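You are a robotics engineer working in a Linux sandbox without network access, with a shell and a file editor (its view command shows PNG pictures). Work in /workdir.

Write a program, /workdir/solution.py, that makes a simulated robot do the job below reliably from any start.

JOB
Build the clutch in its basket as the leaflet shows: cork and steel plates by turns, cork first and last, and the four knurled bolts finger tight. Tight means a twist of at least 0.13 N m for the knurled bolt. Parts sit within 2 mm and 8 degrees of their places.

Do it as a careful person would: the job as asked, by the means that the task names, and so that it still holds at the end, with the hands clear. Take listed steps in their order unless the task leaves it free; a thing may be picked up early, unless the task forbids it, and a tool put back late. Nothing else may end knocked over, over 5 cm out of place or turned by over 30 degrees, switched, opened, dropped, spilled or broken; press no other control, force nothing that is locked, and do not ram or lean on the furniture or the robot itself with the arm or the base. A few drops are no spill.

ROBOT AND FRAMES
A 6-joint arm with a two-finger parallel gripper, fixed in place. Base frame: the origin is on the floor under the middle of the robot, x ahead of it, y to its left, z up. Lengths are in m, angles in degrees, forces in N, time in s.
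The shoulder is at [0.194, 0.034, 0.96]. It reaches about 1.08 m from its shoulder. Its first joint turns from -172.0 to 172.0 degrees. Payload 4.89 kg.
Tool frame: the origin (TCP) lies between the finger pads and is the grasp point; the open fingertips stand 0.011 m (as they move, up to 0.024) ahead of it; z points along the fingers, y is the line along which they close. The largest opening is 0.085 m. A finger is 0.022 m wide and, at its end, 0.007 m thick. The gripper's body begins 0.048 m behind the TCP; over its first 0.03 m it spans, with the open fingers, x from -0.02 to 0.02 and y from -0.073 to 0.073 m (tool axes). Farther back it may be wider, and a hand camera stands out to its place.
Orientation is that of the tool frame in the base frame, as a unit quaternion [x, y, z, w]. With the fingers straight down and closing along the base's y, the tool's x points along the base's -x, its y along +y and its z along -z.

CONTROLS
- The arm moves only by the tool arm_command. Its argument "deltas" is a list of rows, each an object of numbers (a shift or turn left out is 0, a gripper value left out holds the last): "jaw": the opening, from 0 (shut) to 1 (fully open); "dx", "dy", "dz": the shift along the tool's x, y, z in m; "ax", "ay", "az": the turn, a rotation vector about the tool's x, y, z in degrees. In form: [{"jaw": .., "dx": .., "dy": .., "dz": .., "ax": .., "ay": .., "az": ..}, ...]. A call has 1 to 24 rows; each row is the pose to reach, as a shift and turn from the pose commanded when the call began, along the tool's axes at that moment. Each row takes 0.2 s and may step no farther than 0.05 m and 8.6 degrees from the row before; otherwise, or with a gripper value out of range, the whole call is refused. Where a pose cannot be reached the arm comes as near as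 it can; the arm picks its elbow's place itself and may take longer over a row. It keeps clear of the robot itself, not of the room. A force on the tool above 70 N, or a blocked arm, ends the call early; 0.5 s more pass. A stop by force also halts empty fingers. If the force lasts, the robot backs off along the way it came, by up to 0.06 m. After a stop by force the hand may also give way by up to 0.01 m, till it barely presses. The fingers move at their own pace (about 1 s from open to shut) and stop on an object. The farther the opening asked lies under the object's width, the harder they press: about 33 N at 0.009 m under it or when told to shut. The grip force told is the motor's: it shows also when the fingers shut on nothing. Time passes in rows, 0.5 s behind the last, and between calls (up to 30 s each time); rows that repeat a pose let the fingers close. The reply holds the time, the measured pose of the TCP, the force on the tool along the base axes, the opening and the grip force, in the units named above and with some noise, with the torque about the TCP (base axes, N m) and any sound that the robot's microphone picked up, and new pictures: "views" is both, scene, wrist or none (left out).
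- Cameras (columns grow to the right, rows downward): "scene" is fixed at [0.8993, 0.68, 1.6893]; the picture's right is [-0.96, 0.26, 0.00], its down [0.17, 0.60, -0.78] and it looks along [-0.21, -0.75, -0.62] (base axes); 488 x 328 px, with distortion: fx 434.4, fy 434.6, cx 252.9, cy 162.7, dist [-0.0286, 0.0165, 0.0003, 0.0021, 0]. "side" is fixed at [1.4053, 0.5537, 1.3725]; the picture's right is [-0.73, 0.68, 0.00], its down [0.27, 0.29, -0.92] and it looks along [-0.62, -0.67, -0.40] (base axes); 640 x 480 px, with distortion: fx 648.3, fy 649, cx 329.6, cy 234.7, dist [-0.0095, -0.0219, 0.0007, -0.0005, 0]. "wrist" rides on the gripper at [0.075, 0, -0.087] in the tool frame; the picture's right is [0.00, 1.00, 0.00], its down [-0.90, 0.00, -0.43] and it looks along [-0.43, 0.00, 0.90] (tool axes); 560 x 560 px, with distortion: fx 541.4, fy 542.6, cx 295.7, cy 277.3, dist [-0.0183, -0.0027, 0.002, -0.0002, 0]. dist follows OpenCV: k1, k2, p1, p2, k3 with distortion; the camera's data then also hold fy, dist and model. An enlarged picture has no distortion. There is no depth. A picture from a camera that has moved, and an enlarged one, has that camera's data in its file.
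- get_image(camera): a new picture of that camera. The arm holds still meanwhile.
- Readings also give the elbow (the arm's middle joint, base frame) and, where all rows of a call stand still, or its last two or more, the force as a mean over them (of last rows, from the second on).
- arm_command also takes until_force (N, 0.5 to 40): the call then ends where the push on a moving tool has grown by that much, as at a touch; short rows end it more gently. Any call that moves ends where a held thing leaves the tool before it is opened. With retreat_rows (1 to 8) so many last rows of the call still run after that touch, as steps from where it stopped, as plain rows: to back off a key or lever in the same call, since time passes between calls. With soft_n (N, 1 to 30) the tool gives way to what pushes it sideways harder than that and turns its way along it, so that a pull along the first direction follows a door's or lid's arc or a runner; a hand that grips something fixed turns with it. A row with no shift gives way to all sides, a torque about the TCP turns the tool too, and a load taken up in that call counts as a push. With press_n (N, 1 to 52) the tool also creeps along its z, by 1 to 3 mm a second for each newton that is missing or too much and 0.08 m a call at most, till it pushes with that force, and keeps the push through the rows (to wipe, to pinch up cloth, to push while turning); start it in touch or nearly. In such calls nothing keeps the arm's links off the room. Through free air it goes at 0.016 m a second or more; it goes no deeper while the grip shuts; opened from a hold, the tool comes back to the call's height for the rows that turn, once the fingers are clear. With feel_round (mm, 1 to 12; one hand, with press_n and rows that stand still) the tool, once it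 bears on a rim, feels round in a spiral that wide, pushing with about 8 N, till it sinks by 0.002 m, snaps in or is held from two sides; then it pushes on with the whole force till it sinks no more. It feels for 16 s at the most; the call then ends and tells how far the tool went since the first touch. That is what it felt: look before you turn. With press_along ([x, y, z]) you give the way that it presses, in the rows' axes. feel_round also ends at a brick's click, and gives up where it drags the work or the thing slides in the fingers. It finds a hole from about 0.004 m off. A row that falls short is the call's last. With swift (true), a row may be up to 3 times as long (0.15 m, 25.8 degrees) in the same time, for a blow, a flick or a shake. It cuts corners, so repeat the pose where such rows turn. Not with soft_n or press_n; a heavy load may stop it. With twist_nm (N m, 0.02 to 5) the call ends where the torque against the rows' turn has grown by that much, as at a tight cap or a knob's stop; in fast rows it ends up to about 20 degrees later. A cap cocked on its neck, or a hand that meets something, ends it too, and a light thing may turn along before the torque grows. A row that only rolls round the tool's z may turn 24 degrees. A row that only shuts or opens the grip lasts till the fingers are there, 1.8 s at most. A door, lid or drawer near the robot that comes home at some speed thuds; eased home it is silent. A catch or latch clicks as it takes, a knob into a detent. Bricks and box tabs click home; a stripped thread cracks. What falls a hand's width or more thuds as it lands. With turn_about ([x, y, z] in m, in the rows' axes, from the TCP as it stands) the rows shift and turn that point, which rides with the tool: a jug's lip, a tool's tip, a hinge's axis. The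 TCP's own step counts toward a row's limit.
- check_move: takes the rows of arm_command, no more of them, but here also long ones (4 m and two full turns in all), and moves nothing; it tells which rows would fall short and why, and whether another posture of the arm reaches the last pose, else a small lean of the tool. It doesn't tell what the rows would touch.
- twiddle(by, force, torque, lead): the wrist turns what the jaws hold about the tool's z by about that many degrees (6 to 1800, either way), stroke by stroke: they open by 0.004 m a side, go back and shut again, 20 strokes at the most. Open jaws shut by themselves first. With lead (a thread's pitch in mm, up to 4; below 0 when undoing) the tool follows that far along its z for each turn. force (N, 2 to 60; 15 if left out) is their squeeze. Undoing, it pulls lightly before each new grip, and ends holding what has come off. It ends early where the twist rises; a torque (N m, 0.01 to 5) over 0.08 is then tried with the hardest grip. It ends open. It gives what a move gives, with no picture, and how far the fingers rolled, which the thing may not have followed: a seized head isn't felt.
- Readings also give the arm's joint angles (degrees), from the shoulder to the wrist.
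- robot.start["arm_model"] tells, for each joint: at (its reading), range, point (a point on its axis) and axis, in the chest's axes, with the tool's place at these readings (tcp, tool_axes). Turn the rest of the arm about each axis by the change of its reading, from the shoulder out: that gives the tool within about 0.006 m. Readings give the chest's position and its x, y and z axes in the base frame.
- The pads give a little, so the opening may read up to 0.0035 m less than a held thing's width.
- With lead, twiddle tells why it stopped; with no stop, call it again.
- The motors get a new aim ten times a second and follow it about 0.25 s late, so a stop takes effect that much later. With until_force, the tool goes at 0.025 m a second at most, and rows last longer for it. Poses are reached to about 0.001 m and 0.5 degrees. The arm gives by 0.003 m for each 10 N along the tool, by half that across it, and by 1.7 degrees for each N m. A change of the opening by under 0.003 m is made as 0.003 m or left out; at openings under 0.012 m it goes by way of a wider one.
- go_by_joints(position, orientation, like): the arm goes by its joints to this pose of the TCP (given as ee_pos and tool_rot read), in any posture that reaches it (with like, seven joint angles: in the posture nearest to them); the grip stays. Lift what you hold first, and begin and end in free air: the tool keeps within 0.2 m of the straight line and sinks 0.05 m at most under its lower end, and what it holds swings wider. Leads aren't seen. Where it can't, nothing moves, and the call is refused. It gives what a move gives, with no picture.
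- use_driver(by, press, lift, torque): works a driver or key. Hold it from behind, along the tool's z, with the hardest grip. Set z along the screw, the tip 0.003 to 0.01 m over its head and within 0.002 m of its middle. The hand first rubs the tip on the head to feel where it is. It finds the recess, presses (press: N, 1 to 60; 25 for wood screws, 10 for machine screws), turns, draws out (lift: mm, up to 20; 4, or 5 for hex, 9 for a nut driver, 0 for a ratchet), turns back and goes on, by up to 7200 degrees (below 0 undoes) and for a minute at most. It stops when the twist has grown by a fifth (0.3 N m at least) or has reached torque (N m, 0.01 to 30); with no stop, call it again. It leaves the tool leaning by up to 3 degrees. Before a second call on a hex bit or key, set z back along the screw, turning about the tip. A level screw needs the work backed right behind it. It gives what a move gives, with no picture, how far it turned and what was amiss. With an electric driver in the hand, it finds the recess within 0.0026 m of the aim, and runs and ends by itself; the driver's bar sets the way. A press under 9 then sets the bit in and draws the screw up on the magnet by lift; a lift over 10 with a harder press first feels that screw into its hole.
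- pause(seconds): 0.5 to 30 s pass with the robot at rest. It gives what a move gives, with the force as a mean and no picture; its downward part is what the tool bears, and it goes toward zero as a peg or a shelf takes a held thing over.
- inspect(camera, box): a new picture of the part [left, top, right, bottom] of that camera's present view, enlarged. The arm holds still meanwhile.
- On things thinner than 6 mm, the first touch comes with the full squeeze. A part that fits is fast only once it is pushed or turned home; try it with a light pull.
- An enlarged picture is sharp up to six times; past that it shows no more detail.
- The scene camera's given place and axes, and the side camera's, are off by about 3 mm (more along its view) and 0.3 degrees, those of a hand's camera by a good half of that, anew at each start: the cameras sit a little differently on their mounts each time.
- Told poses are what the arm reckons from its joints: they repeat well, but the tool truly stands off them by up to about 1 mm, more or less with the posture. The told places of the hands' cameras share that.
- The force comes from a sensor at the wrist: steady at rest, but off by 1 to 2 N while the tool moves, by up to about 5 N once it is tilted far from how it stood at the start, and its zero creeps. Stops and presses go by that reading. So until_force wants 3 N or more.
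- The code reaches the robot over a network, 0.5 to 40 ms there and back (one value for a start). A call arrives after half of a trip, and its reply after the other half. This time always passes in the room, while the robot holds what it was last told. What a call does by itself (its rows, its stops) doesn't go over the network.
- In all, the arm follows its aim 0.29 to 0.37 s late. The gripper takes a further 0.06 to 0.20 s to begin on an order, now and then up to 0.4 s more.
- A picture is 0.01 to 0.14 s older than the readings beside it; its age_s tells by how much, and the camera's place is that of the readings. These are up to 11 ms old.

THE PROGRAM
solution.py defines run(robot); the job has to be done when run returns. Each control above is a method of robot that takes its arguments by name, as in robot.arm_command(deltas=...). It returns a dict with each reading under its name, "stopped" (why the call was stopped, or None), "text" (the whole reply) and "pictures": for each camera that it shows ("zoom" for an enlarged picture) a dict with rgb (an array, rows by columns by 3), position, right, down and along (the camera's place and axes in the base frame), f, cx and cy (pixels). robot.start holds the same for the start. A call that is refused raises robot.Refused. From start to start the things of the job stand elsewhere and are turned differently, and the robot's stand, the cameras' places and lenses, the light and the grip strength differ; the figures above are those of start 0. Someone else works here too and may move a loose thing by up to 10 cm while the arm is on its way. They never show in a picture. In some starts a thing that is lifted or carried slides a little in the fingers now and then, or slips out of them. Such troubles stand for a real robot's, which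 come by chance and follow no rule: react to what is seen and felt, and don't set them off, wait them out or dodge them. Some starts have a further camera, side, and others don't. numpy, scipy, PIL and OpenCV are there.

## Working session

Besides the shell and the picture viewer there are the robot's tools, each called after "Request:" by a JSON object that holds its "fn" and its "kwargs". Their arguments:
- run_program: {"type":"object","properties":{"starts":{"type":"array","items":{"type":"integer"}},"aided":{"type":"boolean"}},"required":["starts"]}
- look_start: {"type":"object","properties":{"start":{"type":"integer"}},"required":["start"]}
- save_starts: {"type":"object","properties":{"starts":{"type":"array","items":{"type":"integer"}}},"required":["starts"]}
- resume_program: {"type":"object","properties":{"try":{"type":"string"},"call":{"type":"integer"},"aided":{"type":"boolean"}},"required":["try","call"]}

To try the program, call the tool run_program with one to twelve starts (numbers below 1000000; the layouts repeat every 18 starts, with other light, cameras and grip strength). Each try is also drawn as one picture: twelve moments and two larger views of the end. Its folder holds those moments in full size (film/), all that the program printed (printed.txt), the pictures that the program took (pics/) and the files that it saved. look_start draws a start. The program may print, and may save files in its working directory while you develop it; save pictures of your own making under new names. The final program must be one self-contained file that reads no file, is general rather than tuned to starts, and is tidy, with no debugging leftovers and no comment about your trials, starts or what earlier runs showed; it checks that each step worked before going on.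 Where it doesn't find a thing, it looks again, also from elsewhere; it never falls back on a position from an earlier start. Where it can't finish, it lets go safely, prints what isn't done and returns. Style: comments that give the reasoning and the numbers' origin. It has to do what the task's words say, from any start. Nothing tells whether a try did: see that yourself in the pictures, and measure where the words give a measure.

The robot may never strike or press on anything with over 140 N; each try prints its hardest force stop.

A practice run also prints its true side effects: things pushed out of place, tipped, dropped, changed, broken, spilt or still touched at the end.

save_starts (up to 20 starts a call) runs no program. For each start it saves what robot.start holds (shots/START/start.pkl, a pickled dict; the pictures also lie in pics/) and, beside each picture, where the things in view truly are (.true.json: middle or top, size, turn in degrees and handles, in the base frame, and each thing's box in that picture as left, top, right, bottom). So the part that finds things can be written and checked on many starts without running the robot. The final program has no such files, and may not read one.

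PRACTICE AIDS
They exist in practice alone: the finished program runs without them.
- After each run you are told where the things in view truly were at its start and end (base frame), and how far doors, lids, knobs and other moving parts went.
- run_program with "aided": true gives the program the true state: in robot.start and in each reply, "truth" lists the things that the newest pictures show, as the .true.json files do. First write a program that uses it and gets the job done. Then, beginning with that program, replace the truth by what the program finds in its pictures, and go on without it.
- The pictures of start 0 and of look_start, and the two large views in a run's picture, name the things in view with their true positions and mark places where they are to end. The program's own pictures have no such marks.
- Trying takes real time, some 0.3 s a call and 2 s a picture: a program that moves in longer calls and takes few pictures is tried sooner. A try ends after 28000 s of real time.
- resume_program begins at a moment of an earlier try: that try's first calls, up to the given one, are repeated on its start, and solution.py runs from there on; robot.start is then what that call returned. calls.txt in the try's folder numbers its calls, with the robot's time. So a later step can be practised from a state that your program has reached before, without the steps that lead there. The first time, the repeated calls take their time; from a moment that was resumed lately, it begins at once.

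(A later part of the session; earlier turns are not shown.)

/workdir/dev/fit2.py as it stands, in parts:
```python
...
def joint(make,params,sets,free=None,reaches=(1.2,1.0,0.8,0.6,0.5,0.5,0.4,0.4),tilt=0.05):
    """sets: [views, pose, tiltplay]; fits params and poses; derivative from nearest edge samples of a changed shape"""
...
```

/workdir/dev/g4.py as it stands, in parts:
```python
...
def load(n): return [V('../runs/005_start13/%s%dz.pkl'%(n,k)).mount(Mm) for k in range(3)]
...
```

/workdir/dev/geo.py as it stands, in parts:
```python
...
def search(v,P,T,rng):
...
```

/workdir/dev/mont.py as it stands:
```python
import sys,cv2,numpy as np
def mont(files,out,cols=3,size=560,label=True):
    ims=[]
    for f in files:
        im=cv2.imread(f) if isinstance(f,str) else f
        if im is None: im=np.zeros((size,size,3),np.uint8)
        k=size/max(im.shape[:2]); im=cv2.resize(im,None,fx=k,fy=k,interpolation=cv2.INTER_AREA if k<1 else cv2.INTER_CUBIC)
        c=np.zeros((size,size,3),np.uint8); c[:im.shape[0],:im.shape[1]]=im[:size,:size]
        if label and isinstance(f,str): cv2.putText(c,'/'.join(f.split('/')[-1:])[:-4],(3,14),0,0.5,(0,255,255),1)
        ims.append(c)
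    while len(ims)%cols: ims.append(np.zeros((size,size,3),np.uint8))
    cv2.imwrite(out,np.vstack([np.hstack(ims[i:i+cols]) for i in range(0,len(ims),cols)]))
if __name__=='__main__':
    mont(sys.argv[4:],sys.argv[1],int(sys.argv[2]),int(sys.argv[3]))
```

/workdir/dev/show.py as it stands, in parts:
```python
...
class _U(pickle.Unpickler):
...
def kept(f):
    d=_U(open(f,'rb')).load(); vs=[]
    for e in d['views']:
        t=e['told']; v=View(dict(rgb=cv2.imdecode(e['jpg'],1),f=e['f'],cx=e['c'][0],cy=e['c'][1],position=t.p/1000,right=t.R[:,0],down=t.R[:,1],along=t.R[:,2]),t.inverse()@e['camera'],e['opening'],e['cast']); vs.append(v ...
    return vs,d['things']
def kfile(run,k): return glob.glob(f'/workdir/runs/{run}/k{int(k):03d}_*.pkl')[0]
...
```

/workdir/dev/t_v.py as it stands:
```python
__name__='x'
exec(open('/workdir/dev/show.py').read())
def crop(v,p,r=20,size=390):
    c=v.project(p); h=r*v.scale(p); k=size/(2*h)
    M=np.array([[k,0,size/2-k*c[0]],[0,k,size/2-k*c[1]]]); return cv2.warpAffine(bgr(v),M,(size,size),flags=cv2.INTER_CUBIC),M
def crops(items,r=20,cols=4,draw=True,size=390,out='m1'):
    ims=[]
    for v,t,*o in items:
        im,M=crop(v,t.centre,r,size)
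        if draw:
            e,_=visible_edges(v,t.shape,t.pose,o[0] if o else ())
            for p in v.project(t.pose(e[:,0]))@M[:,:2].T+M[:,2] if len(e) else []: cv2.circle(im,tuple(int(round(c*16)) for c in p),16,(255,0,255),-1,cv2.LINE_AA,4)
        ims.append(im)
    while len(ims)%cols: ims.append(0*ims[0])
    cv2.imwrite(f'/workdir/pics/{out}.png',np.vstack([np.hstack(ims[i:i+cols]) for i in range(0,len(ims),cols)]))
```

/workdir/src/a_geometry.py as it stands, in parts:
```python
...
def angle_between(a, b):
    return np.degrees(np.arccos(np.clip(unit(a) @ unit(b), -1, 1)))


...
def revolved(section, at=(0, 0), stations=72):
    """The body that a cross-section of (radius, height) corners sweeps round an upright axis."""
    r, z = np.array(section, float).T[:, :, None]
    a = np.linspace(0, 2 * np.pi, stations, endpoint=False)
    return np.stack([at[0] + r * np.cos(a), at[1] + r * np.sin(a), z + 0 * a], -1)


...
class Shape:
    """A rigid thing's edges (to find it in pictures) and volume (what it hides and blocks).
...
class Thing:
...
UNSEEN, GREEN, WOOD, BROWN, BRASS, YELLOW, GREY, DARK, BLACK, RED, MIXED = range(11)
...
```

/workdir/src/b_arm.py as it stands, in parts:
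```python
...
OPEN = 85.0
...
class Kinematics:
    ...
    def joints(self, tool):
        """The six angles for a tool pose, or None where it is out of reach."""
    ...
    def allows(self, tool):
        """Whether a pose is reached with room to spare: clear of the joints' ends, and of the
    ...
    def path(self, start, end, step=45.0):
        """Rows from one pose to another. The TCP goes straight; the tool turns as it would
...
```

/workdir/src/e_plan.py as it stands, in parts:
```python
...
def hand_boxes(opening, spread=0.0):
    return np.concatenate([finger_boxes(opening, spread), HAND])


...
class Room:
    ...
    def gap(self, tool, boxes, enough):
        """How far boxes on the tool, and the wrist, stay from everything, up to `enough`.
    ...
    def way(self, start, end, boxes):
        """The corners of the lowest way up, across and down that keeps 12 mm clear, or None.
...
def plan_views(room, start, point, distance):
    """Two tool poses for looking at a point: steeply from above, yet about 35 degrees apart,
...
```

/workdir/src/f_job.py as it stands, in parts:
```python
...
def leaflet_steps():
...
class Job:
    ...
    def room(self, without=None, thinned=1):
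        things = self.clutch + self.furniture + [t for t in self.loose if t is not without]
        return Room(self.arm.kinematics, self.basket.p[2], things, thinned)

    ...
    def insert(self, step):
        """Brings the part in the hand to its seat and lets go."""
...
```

View /workdir/pics/m1.png

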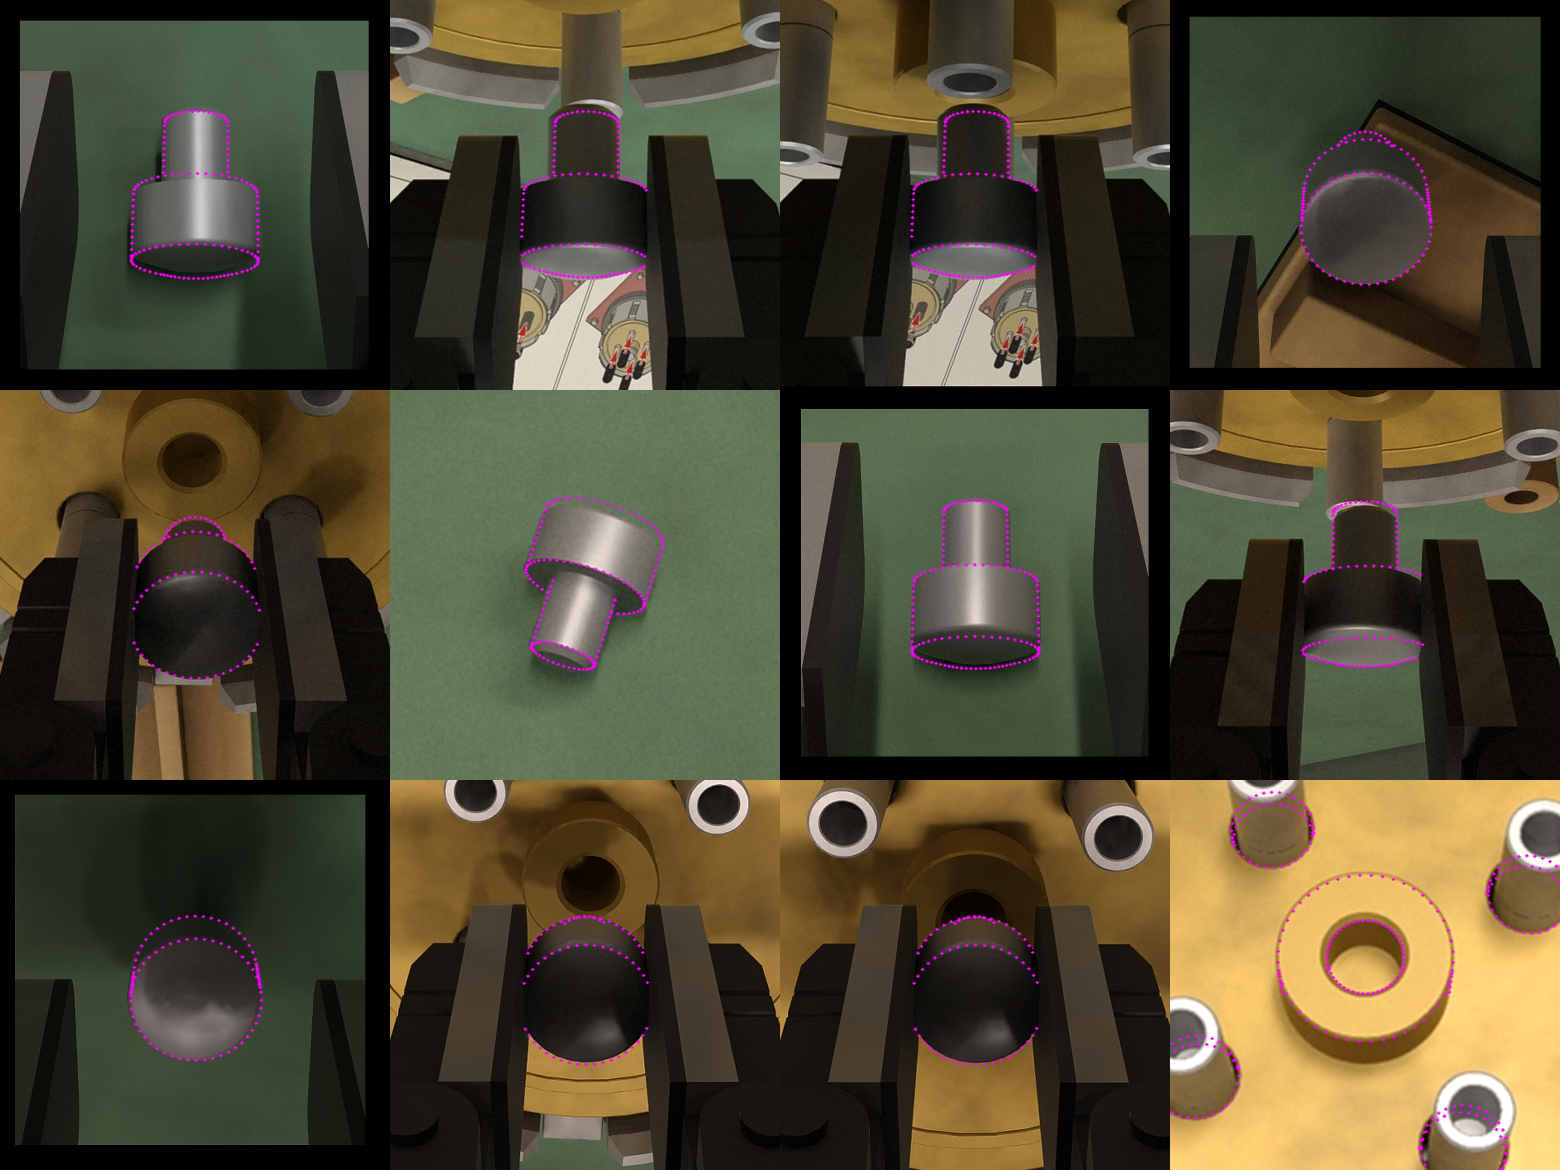

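```bash
cd /workdir && cat dev/fit2.py dev/load.py; grep -n "study thrust button" runs/027_*/log.txt | head -0; for s in 5 6 14; do echo "#### $s"; sed -n '/== step 10/,$p' runs/027_start$s/log.txt | grep -v -E "^\[.{10}\]    (spring|bolt|cork plate|steel plate|thrust washer|hub|pressure plate|thrust button) \[" | grep -v -E "^ |  aim |  load " | cut -c1-130 > /tmp/l$s.txt; wc -l /tmp/l$s.txt; done; sed -n '/== step 15/,$p' /tmp/l5.txt;  sed -n '/== step 15/,$p' /tmp/l14.txt
```

```text
exec(open('/workdir/dev/t_v.py').read())
def joint(make,params,sets,free=None,reaches=(1.2,1.0,0.8,0.6,0.5,0.5,0.4,0.4),tilt=0.05):
    """sets: [views, pose, tiltplay]; fits params and poses; derivative from nearest edge samples of a changed shape"""
    names=free or list(params); params=dict(params)
    for reach in reaches:
        sh=make(**params); var=[make(**{**params,n:params[n]+0.1}) for n in names]
        K=len(names); H=np.zeros((K+6*len(sets),)*2); g=np.zeros(len(H)); H[:K,:K]=np.eye(K)/1.0**2; tot=[]
        for i,st in enumerate(sets):
            views,pose,tp=st; idx=np.r_[0:K,K+6*i:K+6*i+6]
            H[idx[K:],idx[K:]]+=1/np.array([3,3,3,tp,tp,tp])**2
            for v in views:
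                pts,slope,mis,w=edge_terms(v,sh,pose,reach,())
                if not len(pts): continue
                px=v.project(pts); nrm=unit(slope@v.camera.R[:,:2]); D=[]
                for s2 in var:
                    e,_=visible_edges(v,s2,pose,(),most=5000); p2,n2=picture_normals(v,pose,e)
                    j=cKDTree(pose(e[:,0])).query(pts)[1]
                    d=((p2[j]-px)*unit(n2[j]*np.sign((n2[j]*nrm).sum(1))[:,None]+nrm)).sum(1)/v.scale(pose.p)/0.1
                    D.append(np.where(abs(d)>1.6,0,d))
                J=np.hstack([np.array(D).T,slope,np.radians(np.cross(pts-pose(sh.middle),slope))]); Jw=J.T*w/0.3**2
                H[np.ix_(idx,idx)]+=Jw@J; g[idx]+=Jw@mis; tot.append([w.sum(),(w*mis**2).sum(),len(w)])
        s=np.linalg.solve(H,g)
        for n,d in zip(names,s): params[n]+=d
        for i,st in enumerate(sets):
            d=s[K+6*i:K+6*i+6]; st[1]=st[1].turned(turn(d[3:]),st[1](sh.middle))+d[:3]
    t=np.sum(tot,0); print({k:round(float(v),2) for k,v in params.items()},'w %.2f rms %.3f'%(t[0]/t[2],(t[1]/t[0])**.5))
    for st in sets: print(st[1].p.round(2),round(angle_between(st[1].axis,Z),1),[round(support([v],make(**params),st[1]),2) for v in st[0]])
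    return make(**params)
import sys,pickle,glob,numpy as np,cv2
sys.path.insert(0,'/workdir/dev')
from mont import mont
src=''.join(open(f).read() for f in sorted(glob.glob('/workdir/src/[a-y]_*.py')))
exec(compile(src,'src','exec'),globals())
def undump(d,mount=Pose()):
    v=View(dict(rgb=d['rgb'],f=d['f'],cx=d['c'][0],cy=d['c'][1],position=d['p']/1000,right=d['R'][:,0],down=d['R'][:,1],along=d['R'][:,2]),mount,d['opening'])
    return v
def bgr(v): return np.clip(v.rgb if hasattr(v,'rgb') else v,0,255).astype(np.uint8)[...,::-1].copy()
import json
def truth(i):
    out={}
    for f in glob.glob(f'/workdir/shots/{i%18}/pics/*.true.json'):
        for t in json.load(open(f))['things']:
            t['p']=1000*np.array(t['centre'])
            out[(t['name'],tuple(t['centre']))]=t
    return list(out.values())
def survey(i):
    f=sorted(glob.glob(f'/workdir/runs/01[012]_start{i}/survey.pkl'))[-1]
    d=pickle.load(open(f,'rb')); m=Pose(*d['mount'])
    return dict(first=undump(d['first'],m),cal=[undump(v,m) for v in d['cal']],survey=[undump(v,m) for v in d['survey']],basket=Pose(*d['basket']),mount=m)
def overlay(view,items,k=2,colour=(255,0,255),creases=True):
    im=cv2.resize(bgr(view),None,fx=k,fy=k,interpolation=cv2.INTER_CUBIC)
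    for it in items:
        e,_=visible_edges(view,it[0],it[1],it[2] if len(it)>2 else (),creases)
        if len(e):
            for p in view.project(it[1](e[:,0])):
                cv2.circle(im,tuple(int(round(c*16)) for c in (p+0.5)*k-0.5),16,colour,-1,cv2.LINE_AA,4)
    return im
M13=Pose([-1.12,0.44,-1.53],turn([-0.15,0.11,0.14]))
def close13(name):
    out=[]
    for f in sorted(glob.glob(f'/workdir/runs/005_start13/{name}[012]z.pkl')):
        p=pickle.load(open(f,'rb'))['pic']; out.append(View(p,M13,85.0))
    return out
#### 5
67 /tmp/l5.txt
#### 6
96 /tmp/l6.txt
#### 14
89 /tmp/l14.txt
[ 430  1217] == step 15 bolt k83 clock 676
[ 434  1225]   study bolt 0.83 [ 222.9 -825.6  748.2] [0.4 0.5 0.9] tilt 90.0
[ 434  1226]    grasp cost 90 of 1720
[ 434  1226]    grasp cost 0.3 of 1720
[ 436  1230]   hover 0.81 [-0.27 -0.29  0.01] lean 0 spread 4.5
[ 439  1238]   gripped 18.1 of 18.0 short 0.0 [-0.3, 0.5, 1.4] 22.6
[ 442  1254]   set down bolt 90 1 [ 431. -341.  750.] short 0.4
[ 448  1266]   study bolt 0.85 [  74.3 -746.6  748.2] [ 0.1  0.5 -0.2] tilt 89.9
[ 448  1266]    grasp cost 48.3 of 1720
[ 450  1272]   hover 0.64 [ 0.25 -0.48  0.01] lean 45 spread 4.5
[ 453  1281]   gripped 17.5 of 18.0 short 0.0 [-0.8, 1.5, -1.2] 22.7
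[ 454  1283]   STOPPED arm_command stopped in row 4: the held thing left the tool; the commanded pose is now the measured one
[ 454  1283]   SHORT [-1.09078621  0.28110141  0.15471008] [-88.88179021  75.45216924  22.02199117  62.20531359 119.8458987  -35.1
[ 454  1283] MISHAP a part slipped out of the fingers k 87
[ 455  1285]   SHORT [   0.2           1.7        -125.17751033] None None
[ 455  1285] MISHAP no clear way k 87
[ 456  1287]   SHORT [  -0.9           1.5        -115.07751033] None None
[ 456  1287] MISHAP no clear way k 87
[ 457  1289]   SHORT [  -0.1           1.4        -105.77751033] None None
[ 457  1289] Traceback (most recent call last):
TypeError: 'NoneType' object is not subscriptable

[ 457  1289] END steps left 4 clock 727.4 cpu 65 MB 259
[ 480  1287] == step 15 bolt k91 clock 738
[ 480  1288] MISHAP no clear way k 91
[ 485  1297]   seat 0.09 [-0.75  0.41 -0.32] [ 0.  -0.1  0. ]
[ 510  1337] survey 12 furniture 6 missing {}
[ 514  1350]   study bolt 0.75 [ 106.3 -666.4  764.1] [-0.3  0.6  0.4] tilt 0.9
[ 514  1350]    grasp cost 3.5 of 4680
[ 516  1356]   hover 0.52 [-0.1   0.02  0.01] lean 0 spread 4.5
[ 519  1363]   gripped 18.0 of 18.0 short 0.0 [0.0, 0.8, 0.8] 33.6
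[ 526  1394]   end -0.1 drop 3 True [-0.3, 0.1, 0.6]
[ 532  1405]   seat 0.88 [-0.34  0.18  0.62] [-0.2  0.1  0. ]
[ 550  1867]   STOPPED twiddle the twist at the wrist rose to the torque asked for
[ 550  1867]   twiddle 0.22 176.0 3 the twist at the wrist rose to the torque asked for
[ 555  1876]   seat 0.72 [-0.18  0.24 -5.62] [-0.1 -0.2 -0. ]
[ 555  1876] == step 16 bolt k99 clock 895
[ 555  1876] MISHAP no clear way k 99
[ 560  1885]   seat 0.11 [-0.74  0.24 -3.5 ] [-0.7 -0.2 -0. ]
[ 585  1925] survey 12 furniture 6 missing {}
[ 585  1926] MISHAP no clear way k 101
[ 590  1937]   seat 0.14 [-0.52  0.05 -4.23] [ 0.1 -0.2 -0. ]
[ 615  1976] survey 12 furniture 6 missing {}
[ 615  1976] MISHAP no clear way k 103
[ 620  1990]   seat 0.16 [-0.32  0.05 -4.56] [ 0.4 -0.3 -0. ]
[ 645  2032] survey 12 furniture 6 missing {}
[ 645  2033] MISHAP no clear way k 105
[ 650  2045]   seat 0.15 [-0.42  0.06 -4.91] [ 0.4 -0.3 -0. ]
[ 675  2085] survey 12 furniture 6 missing {}
[ 679  2098]   study bolt 0.7 [  41.2 -630.3  756.1] [0.2 0.2 1.7] tilt 89.8
[ 679  2099]    grasp cost 90 of 1720
[ 679  2100]    grasp cost 90 of 1720
[ 679  2100] MISHAP no way to take the bolt k 108
[ 679  2100] END steps left 3 clock 1052.5 cpu 113 MB 261
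```

```bash
cd /workdir && cat > /tmp/a.py <<'E'
exec(open('/workdir/dev/fit2.py').read())
def make(rs,ch,ls,rh,hh,rr,top):
    return Shape("b",[GREY,DARK],[revolved([(0,0),(rs-ch,0),(rs,ch),(rs,ls),(0,ls)],stations=36),
       revolved([(0,ls),(rh,ls),(rh,hh-rr),(rh-0.3*rr,hh-0.3*rr),(rh-rr,hh),(0,top)],stations=48)])
sets=[]
for run,ks in (('027_start1',(56,58,60,62,66,68,72,74,76)),('027_start16',(59,63,65)),('027_start2',(52,)),('027_start17',(60,))):
    for k in ks:
        f=kfile(run,k)
        if 'study' not in f: print('skip',f); continue
        vs,ts=kept(f); sets.append([vs,ts[0].pose,10])
sh=joint(make,dict(rs=4.6,ch=1,ls=10.3,rh=8.3,hh=19.8,rr=0.8,top=21),sets,reaches=(1.5,1.2,1.0,0.8,0.6,0.5,0.5,0.4,0.4))
for st in sets: print(round(st[1](sh.skin)[:,2].min(),2),end=' ')
crops([(v,Thing(sh,st[1])) for st in sets[:3]+sets[9:10]+sets[-2:] for v in st[0]],r=16)
E
python3 /tmp/a.py
```

```text
{'rs': 4.6, 'ch': 0.98, 'ls': 10.92, 'rh': 8.55, 'hh': 19.14, 'rr': 1.0, 'top': 21.44} w 0.42 rms 0.089
[ 494.47 -508.07  743.1 ] 67.6 [0.55, 0.52]
[ 784.68 -118.08  747.69] 90.8 [0.53, 0.65]
[ 784.5  -117.84  747.83] 90.7 [0.61, 0.57]
[ 414.3 -511.3  746.6] 82.1 [0.39, 0.32]
[ 409.39 -510.33  748.5 ] 91.4 [0.53, 0.56]
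[ 784.64 -120.36  747.7 ] 91.2 [0.51, 0.54]
[ 784.68 -120.15  747.88] 91.2 [0.58, 0.67]
[ 702.31 -568.52  747.56] 90.8 [0.51, 0.65]
[ 703.03 -567.76  748.08] 91.3 [0.55, 0.63]
[ 530.14 -700.72  747.94] 91.6 [0.36, 0.65]
[ 529.89 -700.76  747.84] 91.2 [0.36, 0.63]
[ 470.46 -456.09  747.3 ] 91.2 [0.53, 0.37]
[ 631.7  -522.05  759.21] 179.7 [0.82, 0.81]
[ 294.57 -364.4   759.99] 179.9 [0.79, 0.83]
739.23 738.93 739.05 739.8 739.53 738.78 738.96 738.78 739.11 738.9 738.91 738.4 737.77 738.54 
```

View /workdir/pics/m1.png

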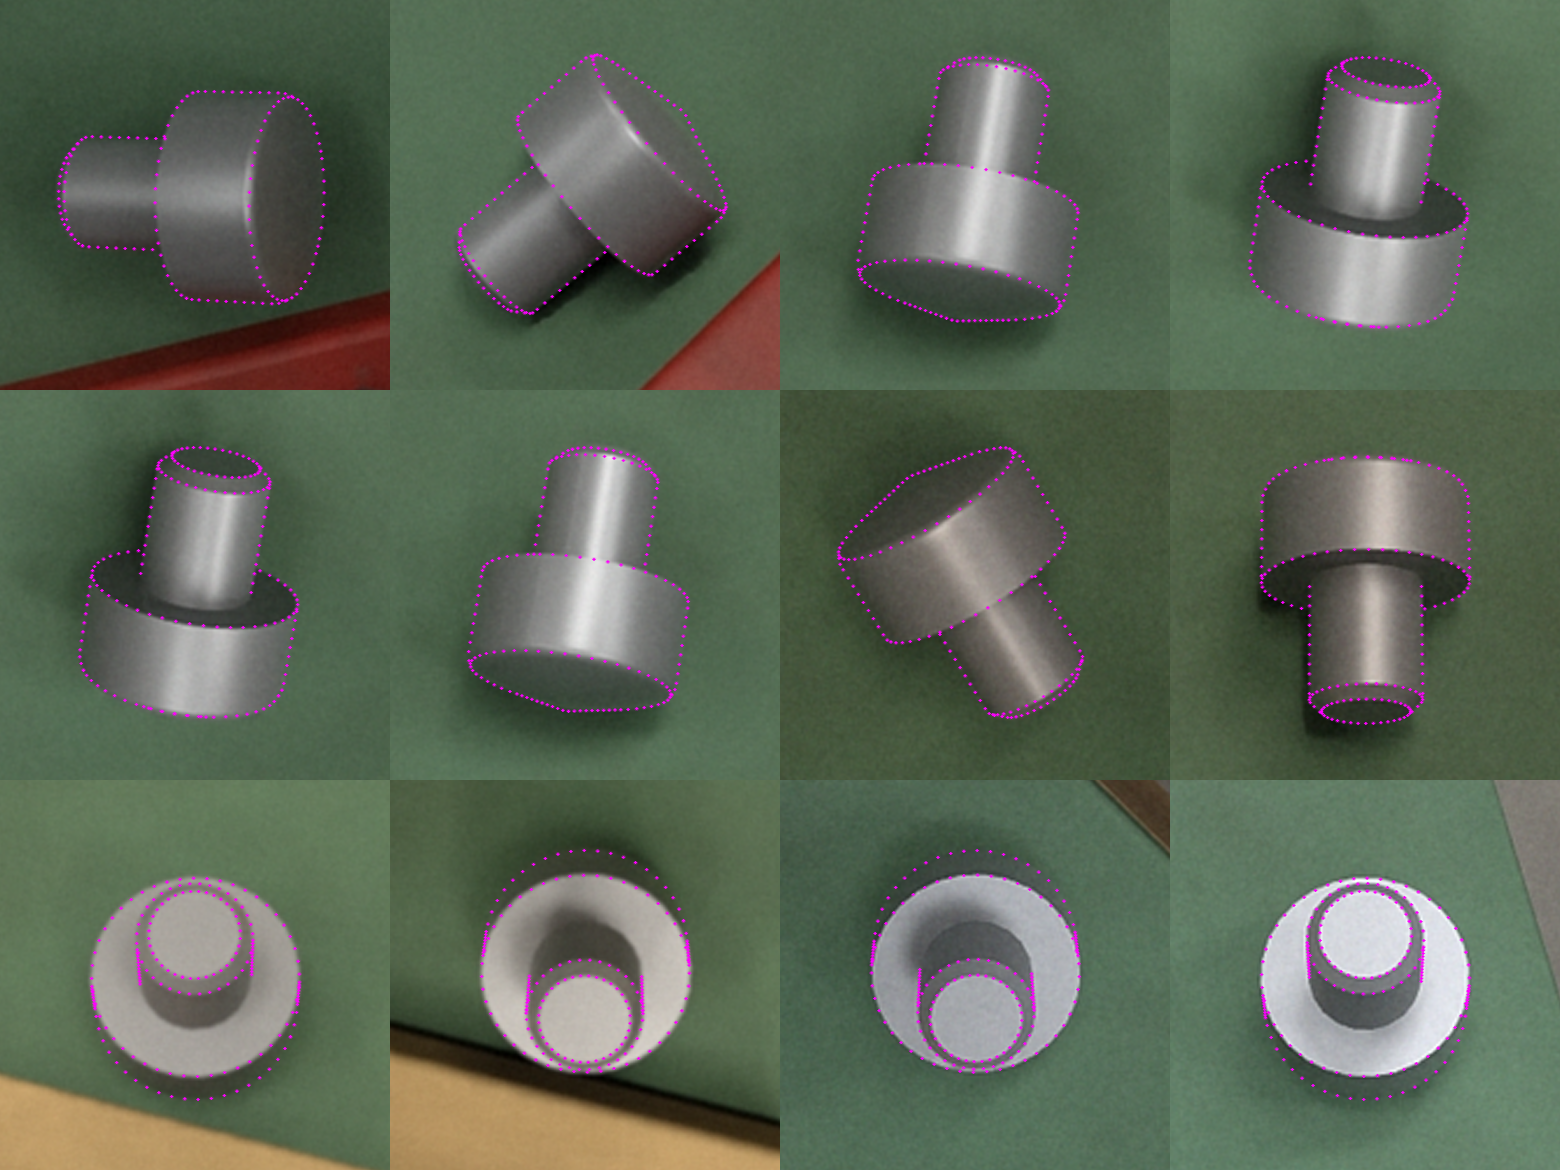

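```bash
cd /workdir && python3 - <<'E'
import sys; sys.path.insert(0,'dev')
from ed import *
print(open('dev/ed.py').read())
E
python3 - <<'E'
import re,glob
for f in sorted(glob.glob('/workdir/runs/027_*/log.txt')):
    step=''
    for l in open(f):
        if '== step' in l: step=l.split('==')[1].strip()
        m=re.search(r'load ([\d.]+) moved \[(.*?)\] \[(.*?)\]',l)
        if m and 'button' not in step:
            p=[abs(float(x)) for x in m[2].split()]; r=[abs(float(x)) for x in m[3].split()]
            if max(p)>0.8 or max(r)>2 or float(m[1])<0.42: print(f[18:26],step[:22],l.strip()[:100])
        if 'unmoved' in l and 'button' not in step: print(f[18:26],step[:22],l.strip())
E
grep -B12 -A12 "held thing left" runs/027_start17/log.txt | grep -v -E "^\[.{10}\]    (spring|bolt|cork plate|thrust washer|hub|pressure plate) \[" | cut -c1-140 | head -70
```

```text
def sub(p,old,new):
    p='/workdir/'+p; s=open(p).read(); assert s.count(old)==1,(p,old,s.count(old)); open(p,'w').write(s.replace(old,new))
def between(p,a,b,new):
    p='/workdir/'+p; s=open(p).read(); i=s.index(a); j=s.index(b,i) if b else len(s); open(p,'w').write(s[:i]+new+s[j:])

start1/l step 0 thrust washer k [  53   155]   load 0.92 moved [-0.95 -0.01 -0.82] [-0.  -0.4 -0. ]
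start14/ step 12 spring k76 clo [ 426  1115]   unmoved 0.44 best 0.69
start14/ step 12 spring k76 clo [ 426  1115]   load 0.69 moved [-0.32  0.13  1.38] [-1.4 -2.3 -0. ]
start16/ step 2 cork plate k11  [  98   271]   load 0.76 moved [-0.88  0.39 -0.03] [ 0.2 -0.9  0. ]
start17/ step 5 steel plate k30 [ 207   522]   load 0.69 moved [ 0.05 -0.03  0.7 ] [2.5 0.1 0. ]
start17/ step 6 cork plate k35  [ 229   573]   load 0.72 moved [-0.14 -0.26 -0.3 ] [0.4 2.8 0.2]
start17/ step 9 pressure plate  [ 336   830]   load 0.8 moved [-0.28 -0.1   1.97] [0.3 0.1 4.7]
start5/l step 0 thrust washer k [  53   153]   load 0.64 moved [ 0.29  0.02 -0.67] [-0.  -2.8  0. ]
start5/l step 1 hub k6 clock 10 [  75   206]   unmoved 0.46 best 0.69
start5/l step 1 hub k6 clock 10 [  75   206]   load 0.69 moved [ 0.42 -0.08  4.55] [ 0.2  1.  -1. ]
[  97   255]   gripped 18.4 of 18.5 short 0.0 [-0.3, -0.3, 0.0] 28.5
[ 100   268]   load 0.77 moved [ 0.46 -0.27 -0.31] [-0.2  0.4 -0.3]
[ 100   268]   aim [-1.16  0.32 57.1 ] [0.6 0.  0.2]
[ 102   273]   load 0.75 moved [-0.02 -0.31  0.13] [-0.3 -0.4  0. ]
[ 102   273]   aim [-0.46  0.11 37.06] [ 0.6 -0.5  0.2]
[ 104   282]   end 22.5 drop 31.4 False [-1.5, -0.5, 0.6]
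[ 110   292]   seat 0.89 [ 0.34 -0.68 -0.96] [ 0.4  0.3 -0.1]
[ 110   292] == step 3 steel plate k16 clock 176
[ 114   299]   study steel plate 0.95 [ 270.1 -487.3  758.1] [ 0.6  0.  -0.5] tilt 0.2
[ 114   299]    grasp cost 5.9 of 80
[ 116   303]   hover 0.89 [-0.17  0.05  0.07] lean 0 spread 4.5
[ 119   311]   gripped 14.4 of 14.1 short 0.0 [-0.4, -0.5, 0.0] 27.7
[ 121   316]   STOPPED arm_command stopped in row 4: the held thing left the tool; the commanded pose is now the measured one
[ 121   316]   SHORT [-324.28188693 -106.60457317   11.22911646] [-43.2215709   32.68332694  90.67593378 123.28641358  90.1424138    1.85264
[ 121   316] MISHAP a move ended early (stopped in row 4: the held thing left the tool; the commanded pose is now the measured one) k 18
[ 126   325]   seat 0 [ 0.53 -0.45 -1.27] [0.4 0.1 0.3]
[ 151   367]    steel plate [ 478. -502.  740.] 1.0 [ 477. -502.  758.] 0.93
[ 151   367]    steel plate [ 271. -485.  740.] 1.0 [ 272. -485.  758.] 0.95
[ 151   367]    steel plate [ 384. -392.  740.] 1.0 [ 385. -392.  758.] 0.93
--
[ 229   573]   load 0.72 moved [-0.14 -0.26 -0.3 ] [0.4 2.8 0.2]
[ 229   573]   aim [-0.46 -1.03 47.73] [ 1.6  2.3 -0.3]
[ 231   578]   load 0.81 moved [ 0.07  0.06 -0.15] [-0.   0.1  0. ]
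[ 231   578]   aim [ 0.15  0.77 26.27] [ 0.3 -0.   0.1]
[ 233   588]   end 12.5 drop 21.4 False [-0.2, -0.5, -0.2]
[ 239   600]   seat 0.91 [ 0.2  -0.67 -0.86] [ 0.2 -0.2 -0. ]
[ 239   600] == step 7 steel plate k40 clock 359
[ 243   607]   study steel plate 0.94 [ 385.5 -391.4  757.9] [0.5 0.2 0. ] tilt 0.2
[ 243   607]    beside thrust button 0.66 [ 315.4 -388.3  757.7] [0.2 0.4 0.2] tilt 0.3
[ 243   607]    grasp cost 5.6 of 80
[ 245   612]   hover 0.88 [ 0.06 -0.11  0.02] lean 0 spread 4.5
[ 248   620]   gripped 14.4 of 14.1 short 0.0 [-0.2, -0.7, 0.5] 27.7
[ 250   628]   STOPPED arm_command stopped in row 8: the held thing left the tool; the commanded pose is now the measured one
[ 250   628]   SHORT [-33.49691339  -1.73770205  11.98068726] [-43.2120517   32.64279856  90.66222197 123.1600848   90.2411136    1.56400323
[ 250   628] MISHAP a move ended early (stopped in row 8: the held thing left the tool; the commanded pose is now the measured one) k 42
[ 255   636]   seat 0 [-0.08 -0.45 -1.21] [-0.7 -0.8 -0.2]
[ 280   677]    steel plate [ 426. -363.  740.] 0.89 [ 426. -363.  752.] 0.93
```

```bash
cd /workdir && cat > dev/t_cp.py <<'E'
exec(open('/workdir/dev/t_v.py').read())
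note=print
def job_at(run,call):
    j=_U(open(f'/workdir/runs/{run}/cp{call:04d}.pkl','rb')).load()[0]; j.steps=leaflet_steps()[19-len(j.steps):]; return j
np.set_printoptions(suppress=True,precision=1,linewidth=200)
E
cat > /tmp/a.py <<'E'
exec(open('/workdir/dev/t_cp.py').read())
j=job_at('027_start14',480); k=j.arm.kinematics; room=j.room(thinned=4)
print(k.low,k.high,k.base)
for t in j.loose: print(t.shape.name,t.centre,round(t.sure,2),round(angle_between(t.pose.axis,Z)))
print('aim',j.arm.aim.p,k.joints(j.arm.aim))
for part in j.loose:
    prev=j.arm.aim
    for tool in plan_views(room,j.arm.aim,part.centre,235):
        w=room.way(prev,tool,hand_boxes(OPEN)); print(part.centre,tool.p,k.joints(tool),w and len(w))
        if w is None:
            for p in k.path(prev,tool,40): print('    ',p.p,k.joints(p),k.allows(p),room.gap(p,hand_boxes(OPEN),12))
        prev=tool
E
python3 /tmp/a.py 2>&1 | cut -c1-160
```

```text
[-170.  -95.    2.  -66. -170. -175.] [170. 112. 164. 273. 170. 175.] [ 60.    0.1 960.2]
bolt [ -24.7 -611.7  746.4] 1.78 88
bolt [ 191.8 -794.9  746.8] 1.77 92
bolt [  40.7 -630.7  754. ] 1.61 89
bolt [ 105.4 -668.1  764.2] 1.53 12
aim [ 492.5 -384.2  939.6] [-56.7  18.2  98.2 110.5  86.2  33.1]
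[ -24.7 -611.7  746.4] [ -82.1 -644.9  856.1] [-121.3   49.9   60.6   71.2   70.9   21.8] None
     [ 456.6 -400.5  934.4] [-61.1  17.5  99.6 109.1  85.3  32. ] True 12
     [ 420.7 -416.8  929.1] [-65.7  17.1 100.6 107.6  84.4  30.7] True 12
     [ 384.8 -433.1  923.9] [-70.4  17.2 101.2 106.   83.6  29.4] True 12
     [ 348.9 -449.4  918.7] [-75.1  17.6 101.2 104.3  82.9  28.1] True 12
     [ 312.9 -465.7  913.5] [-79.8  18.4 100.8 102.5  82.2  26.7] True 12
     [ 277.  -482.   908.3] [-84.5  19.6  99.9 100.6  81.6  25.5] True 12
     [ 241.1 -498.3  903.1] [-89.   21.2  98.5  98.6  80.9  24.4] True 12
     [ 205.2 -514.5  897.8] [-93.4  23.2  96.5  96.4  80.2  23.4] True 12
     [ 169.3 -530.8  892.6] [-97.6  25.5  94.   94.1  79.5  22.6] True 12
     [ 133.4 -547.1  887.4] [-101.6   28.1   91.    91.5   78.7   22. ] True 12
     [  97.4 -563.4  882.2] [-105.4   31.1   87.4   88.8   77.7   21.5] True 12
     [  61.5 -579.7  877. ] [-109.    34.3   83.3   85.8   76.7   21.3] True 12
     [  25.6 -596.   871.8] [-112.3   37.8   78.6   82.6   75.5   21.2] False 0.0
     [ -10.3 -612.3  866.6] [-115.5   41.5   73.3   79.2   74.1   21.3] False 0.0
     [ -46.2 -628.6  861.3] [-118.5   45.5   67.3   75.4   72.6   21.5] True 12
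     [ -82.1 -644.9  856.1] [-121.3   49.9   60.6   71.2   70.9   21.8] True 12
[ -24.7 -611.7  746.4] [  32.7 -578.6  856.1] [ -92.1   29.5  121.1  176.9  125.3 -130.6] None
     [ -77.9 -642.4  856.1] [-120.3   48.4   62.8   74.3   72.9   16.1] True 12
     [ -73.6 -640.   856.1] [-119.3   46.8   65.1   77.4   75.    10.4] True 12
     [ -69.4 -637.5  856.1] [-118.3   45.1   67.5   80.6   77.     4.7] True 12
     [ -65.1 -635.1  856.1] [-117.3   43.5   69.9   83.9   79.1   -1. ] False 0.0
     [ -60.9 -632.6  856.1] [-116.2   41.9   72.4   87.2   81.1   -6.7] False 0.0
     [ -56.6 -630.1  856.1] [-115.2   40.4   75.    90.6   83.1  -12.4] False 0.0
     [ -52.3 -627.7  856.1] [-114.2   38.8   77.5   94.1   85.1  -18.1] False 0.0
     [ -48.1 -625.2  856.1] [-113.1   37.3   80.1   97.6   87.1  -23.8] False 0.0
     [ -43.8 -622.8  856.1] [-112.1   35.9   82.7  101.2   89.2  -29.5] False 0.0
     [ -39.6 -620.3  856.1] [-111.    34.5   85.3  104.8   91.1  -35.1] False 0.0
     [ -35.3 -617.9  856.1] [-109.9   33.2   87.9  108.6   93.1  -40.8] False 0.0
     [ -31.1 -615.4  856.1] [-108.8   31.9   90.5  112.3   95.1  -46.4] True 12
     [ -26.8 -612.9  856.1] [-107.7   30.7   93.   116.2   97.1  -52.1] True 12
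     [ -22.6 -610.5  856.1] [-106.6   29.7   95.6  120.1   99.1  -57.7] True 12
     [ -18.3 -608.   856.1] [-105.5   28.7   98.   124.1  101.1  -63.3] True 12
     [ -14.1 -605.6  856.1] [-104.4   27.9  100.5  128.1  103.1  -69. ] True 12
     [  -9.8 -603.1  856.1] [-103.3   27.2  102.9  132.2  105.1  -74.6] True 12
     [  -5.6 -600.7  856.1] [-102.2   26.7  105.2  136.4  107.1  -80.2] True 12
     [  -1.3 -598.2  856.1] [-101.1   26.3  107.4  140.7  109.1  -85.8] True 12
     [   3.  -595.8  856.1] [-99.9  26.  109.5 145.  111.1 -91.4] True 12
     [   7.2 -593.3  856.1] [-98.8  26.  111.5 149.4 113.1 -97. ] True 12
     [  11.5 -590.8  856.1] [ -97.7   26.1  113.5  153.8  115.2 -102.6] True 12
     [  15.7 -588.4  856.1] [ -96.6   26.4  115.3  158.4  117.2 -108.2] True 12
     [  20.  -585.9  856.1] [ -95.5   26.9  117.   162.9  119.2 -113.8] True 12
     [  24.2 -583.5  856.1] [ -94.3   27.5  118.5  167.6  121.2 -119.4] True 12
     [  28.5 -581.   856.1] [ -93.2   28.4  119.9  172.2  123.3 -125. ] True 12
     [  32.7 -578.6  856.1] [ -92.1   29.5  121.1  176.9  125.3 -130.6] True 12
[ 191.8 -794.9  746.8] [ 201.1 -789.4  874.5] [-91.3  50.1  56.5 102.9  84.   58.5] 1
[ 191.8 -794.9  746.8] [ 125.5 -794.9  856.5] [-106.8   52.2   62.    99.2   49.2   67.6] 1
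[  40.7 -630.7  754. ] [  46.1 -621.3  881.7] [-104.5   27.8   93.2  114.3   88.1   15.4] 1
[  40.7 -630.7  754. ] [   7.5 -688.1  863.7] [-108.4   60.6   38.3   56.5   82.1    8.6] 1
[ 105.4 -668.1  764.2] [ 110.8 -658.8  892. ] [-98.3  31.7  85.3 110.5  87.4  21.6] 1
[ 105.4 -668.1  764.2] [  72.2 -725.6  873.9] [-103.5   68.2   21.9   48.3   78.8   12.2] 1
```

```bash
cd /workdir && sed -n '/== step 15/,$p' runs/027_start6/log.txt | cut -c1-120; grep -h -A14 "step 10" runs/027_start{5,6,14}/log.txt | grep -E "seat|end|load"; grep -h "seat" runs/027_start14/log.txt | sed -n '11,13p'
```

```text
[ 479  1332] == step 15 bolt k88 clock 748
[ 483  1340]   study bolt 0.81 [ 153.5 -818.4  765.2] [0.2 0.5 0.3] tilt 1.3
[ 483  1341]    beside bolt 0.77 [  95.5 -822.2  748.7] [0.2 0.3 0.1] tilt 90.3
[ 483  1341]    grasp cost 2.5 of 4680
[ 485  1347]   hover 0.84 [ 0.18 -0.21  0.  ] lean 0 spread 4.5
[ 488  1353]   gripped 17.5 of 18.0 short 0.0 [-0.5, 0.4, 0.8] 27.7
[ 491  1362]   load 0.76 moved [-0.03  0.03 -0.01] [-0.  0.  0.]
[ 491  1362]   aim [-0.25  0.45 24.09] [-0.   0.  -0.4]
[ 493  1365]   load 0.77 moved [-0.03  0.03 -0.01] [-0. -0.  0.]
[ 493  1365]   aim [-0.41  0.29 15.67] [-0.   0.1 -0.3]
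[ 495  1384]   end 0.5 drop 3 True [-0.7, -0.1, -0.4]
[ 501  1397]   seat 0.89 [-0.13  0.3   0.27] [ 0.3  0.3 -0. ]
[ 518  1914]   twiddle 0.22 400.0 3 None
[ 519  2010]   STOPPED twiddle the twist at the wrist rose to the torque asked for
[ 519  2010]   twiddle 0.17 1.0 2 the twist at the wrist rose to the torque asked for
[ 524  2017]   seat 0.9 [-0.11  0.22 -5.24] [ 0.   0.1 -0. ]
[ 524  2017] == step 16 bolt k94 clock 884
[ 528  2025]   study bolt 0.84 [  95.6 -822.8  749.3] [ 0.1 -0.6  0.6] tilt 91.4
[ 528  2026]    grasp cost 72.1 of 1720
[ 530  2031]   hover 0.74 [-0.61  0.94 -0.05] lean 40 spread 2
[ 533  2037]   gripped 17.5 of 18.0 short 0.0 [0.5, -0.8, -0.6] 28.0
[ 537  2052]   load 0.61 moved [ 0.08 -0.02  0.05] [-0.  -0.1 -0. ]
[ 537  2052]   aim [ 0.15 -0.3  35.41] [-0.2 -0.1 -0.1]
[ 539  2055]   load 0.55 moved [0.07 0.01 0.05] [ 0.  -0.1  0. ]
[ 539  2055]   aim [ 0.19 -0.14 16.49] [-0.3 -0.1 -0.3]
[ 541  2064]   end 7.9 drop 3 True [-0.1, 1.5, -0.8]
[ 544  2069]   load 0.61 moved [0.03 0.02 0.03] [ 0. -0.  0.]
[ 544  2069]   aim [ 0.02  0.18 15.98] [-0.3 -0.1 -0.3]
[ 546  2091]   end 1.6 drop 3 True [0.5, 0.7, -0.3]
[ 552  2105]   seat 0.89 [-0.12  0.15  0.69] [-0.1  0.1  0. ]
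[ 569  2607]   STOPPED twiddle the twist at the wrist rose to the torque asked for
[ 569  2607]   twiddle 0.22 181.0 3 the twist at the wrist rose to the torque asked for
[ 574  2616]   seat 0.91 [-0.07  0.28 -5.28] [ 0.1  0.1 -0. ]
[ 574  2616] == step 17 bolt k101 clock 1008
[ 578  2624]   study bolt 0.85 [ 243.9 -865.9  748.7] [0.2 0.1 0.2] tilt 89.9
[ 578  2625]    grasp cost 90 of 1720
[ 578  2625]    grasp cost 0.7 of 1720
[ 581  2635]   hover 0.82 [ 0.39 -0.3  -0.  ] lean 0 spread 4.5
[ 584  2643]   gripped 17.9 of 18.0 short 0.0 [-0.1, 0.6, -0.2] 27.5
[ 588  2658]   set down bolt 90 1 [ 752. -500.  750.] short 0.7
[ 595  2672]   study bolt 0.87 [  93.1 -649.9  748.6] [ -3.1  -0.2 -15.2] tilt 90.1
[ 595  2672]    grasp cost 48.9 of 1720
[ 598  2679]   hover 0.75 [0.03 0.26 0.01] lean 45 spread 4.5
[ 601  2688]   gripped 17.9 of 18.0 short 0.0 [0.2, 1.6, 0.2] 27.8
[ 604  2698]   load 0.74 moved [-0.08  0.04 -0.06] [-0.  0.  0.]
[ 604  2698]   aim [-0.53  0.19 35.92] [ 0.  -0.3 -0.2]
[ 606  2702]   load 0.75 moved [-0.02  0.05 -0.02] [-0.  0.  0.]
[ 606  2702]   aim [ 0.41  0.57 15.75] [ 0.1 -0.2 -0.5]
[ 608  2718]   end 0.0 drop 3 False [1.1, 0.1, -2.1]
[ 614  2734]   seat 0.93 [-0.18  0.22  0.74] [ 0.1  0.2 -0. ]
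[ 631  3286]   twiddle 0.22 400.0 3 None
[ 632  3381]   STOPPED twiddle the twist at the wrist rose to the torque asked for
[ 632  3381]   twiddle 0.17 1.0 2 the twist at the wrist rose to the torque asked for
[ 637  3389]   seat 0.9 [-0.11  0.23 -5.55] [ 0.1 -0.1 -0. ]
[ 637  3389] == step 18 bolt k109 clock 1182
[ 641  3396]   study bolt 0.86 [ 761.7 -490.5  748.5] [ 2.  -1.4 -0.2] tilt 90.0
[ 641  3397]    grasp cost 48.4 of 1720
[ 644  3407]   hover 0.69 [-0.14  0.01  0.01] lean 45 spread 4.5
[ 647  3413]   gripped 17.9 of 18.0 short 0.0 [0.1, 0.9, 0.1] 28.1
[ 650  3421]   load 0.72 moved [-0.03  0.03 -0.02] [ 0.  0. -0.]
[ 650  3422]   aim [-0.04 -0.5  34.88] [ 0. -0. -0.]
[ 652  3424]   load 0.73 moved [-0.    0.02 -0.  ] [ 0.  0. -0.]
[ 652  3425]   aim [-0.12 -0.42 15.94] [-0.  -0.  -0.1]
[ 654  3443]   end -0.5 drop 3 False [1.1, -0.4, -0.7]
[ 660  3457]   seat 0.92 [-0.13  0.28  0.59] [-0.1  0.1 -0. ]
[ 677  4057]   twiddle 0.22 400.0 3 None
[ 678  4171]   STOPPED twiddle the twist at the wrist rose to the torque asked for
[ 678  4171]   twiddle 0.17 8.0 2 the twist at the wrist rose to the torque asked for
[ 683  4181]   seat 0.9 [ 0.09  0.5  -5.57] [ 0.2 -0.3  0. ]
[ 684  4183] END steps left 0 clock 1324.2 cpu 85 MB 261
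[ 295   826]   load 0.49 moved [-0.04  0.01 -0.02] [ 0. -0. -0.]
[ 297   830]   load 0.34 moved [-0.02  0.01 -0.  ] [ 0. -0. -0.]
[ 299   844]   end -1.0 drop 6 False [1.1, -0.3, 3.1]
[ 305   856]   seat 0.9 [-0.3   0.15 -0.17] [ 0.1 -0.2 -0. ]
[ 338   897]   load 0.68 moved [0.04 0.02 0.03] [-0. -0.  0.]
[ 340   901]   load 0.74 moved [0.03 0.02 0.02] [-0. -0.  0.]
[ 342   918]   end 3.0 drop 6 False [-0.2, 1.0, 1.1]
[ 348   936]   seat 0.91 [-0.52 -0.56  0.18] [-0.  -0.3  0. ]
[ 298   759]   load 0.38 moved [ 0.02 -0.    0.02] [ 0. -0.  0.]
[ 300   763]   load 0.26 moved [0.02 0.01 0.02] [0. 0. 0.]
[ 309   791]   seat 0.14 [ 2.25  0.31 -1.35] [-0.3  0.8 -0.1]
[ 309   791]   seat 0.14 [ 2.25  0.31 -1.35] [-0.3  0.8 -0.1]
[ 392  1025]   seat 0.94 [ 0.61 -0.19  0.38] [ 0.3 -0.3 -0. ]
[ 414  1079]   seat 0.89 [-0.29  0.04  0.2 ] [ 0.1  0.  -0. ]
```

```bash
cd /workdir && cat > /tmp/a.py <<'E'
exec(open('/workdir/dev/t_v.py').read())
import re
it=[]
for run,ks in (('027_start5',(87,)),('027_start14',(108,))):
    for k in ks:
        vs,ts=kept(kfile(run,k)); print(kfile(run,k)[-14:])
        it+=[(v,ts[0]) for v in vs]
for f in sorted(glob.glob('runs/027_start6/k*_aim.pkl'))[-8:]+sorted(glob.glob('runs/027_start6/k*_hover.pkl'))[-1:]:
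    vs,ts=kept(f); it.append((vs[0],ts[0]))
crops(it,r=32,draw=True)
E
python3 /tmp/a.py
```

```text
k087_hover.pkl
k108_study.pkl
```

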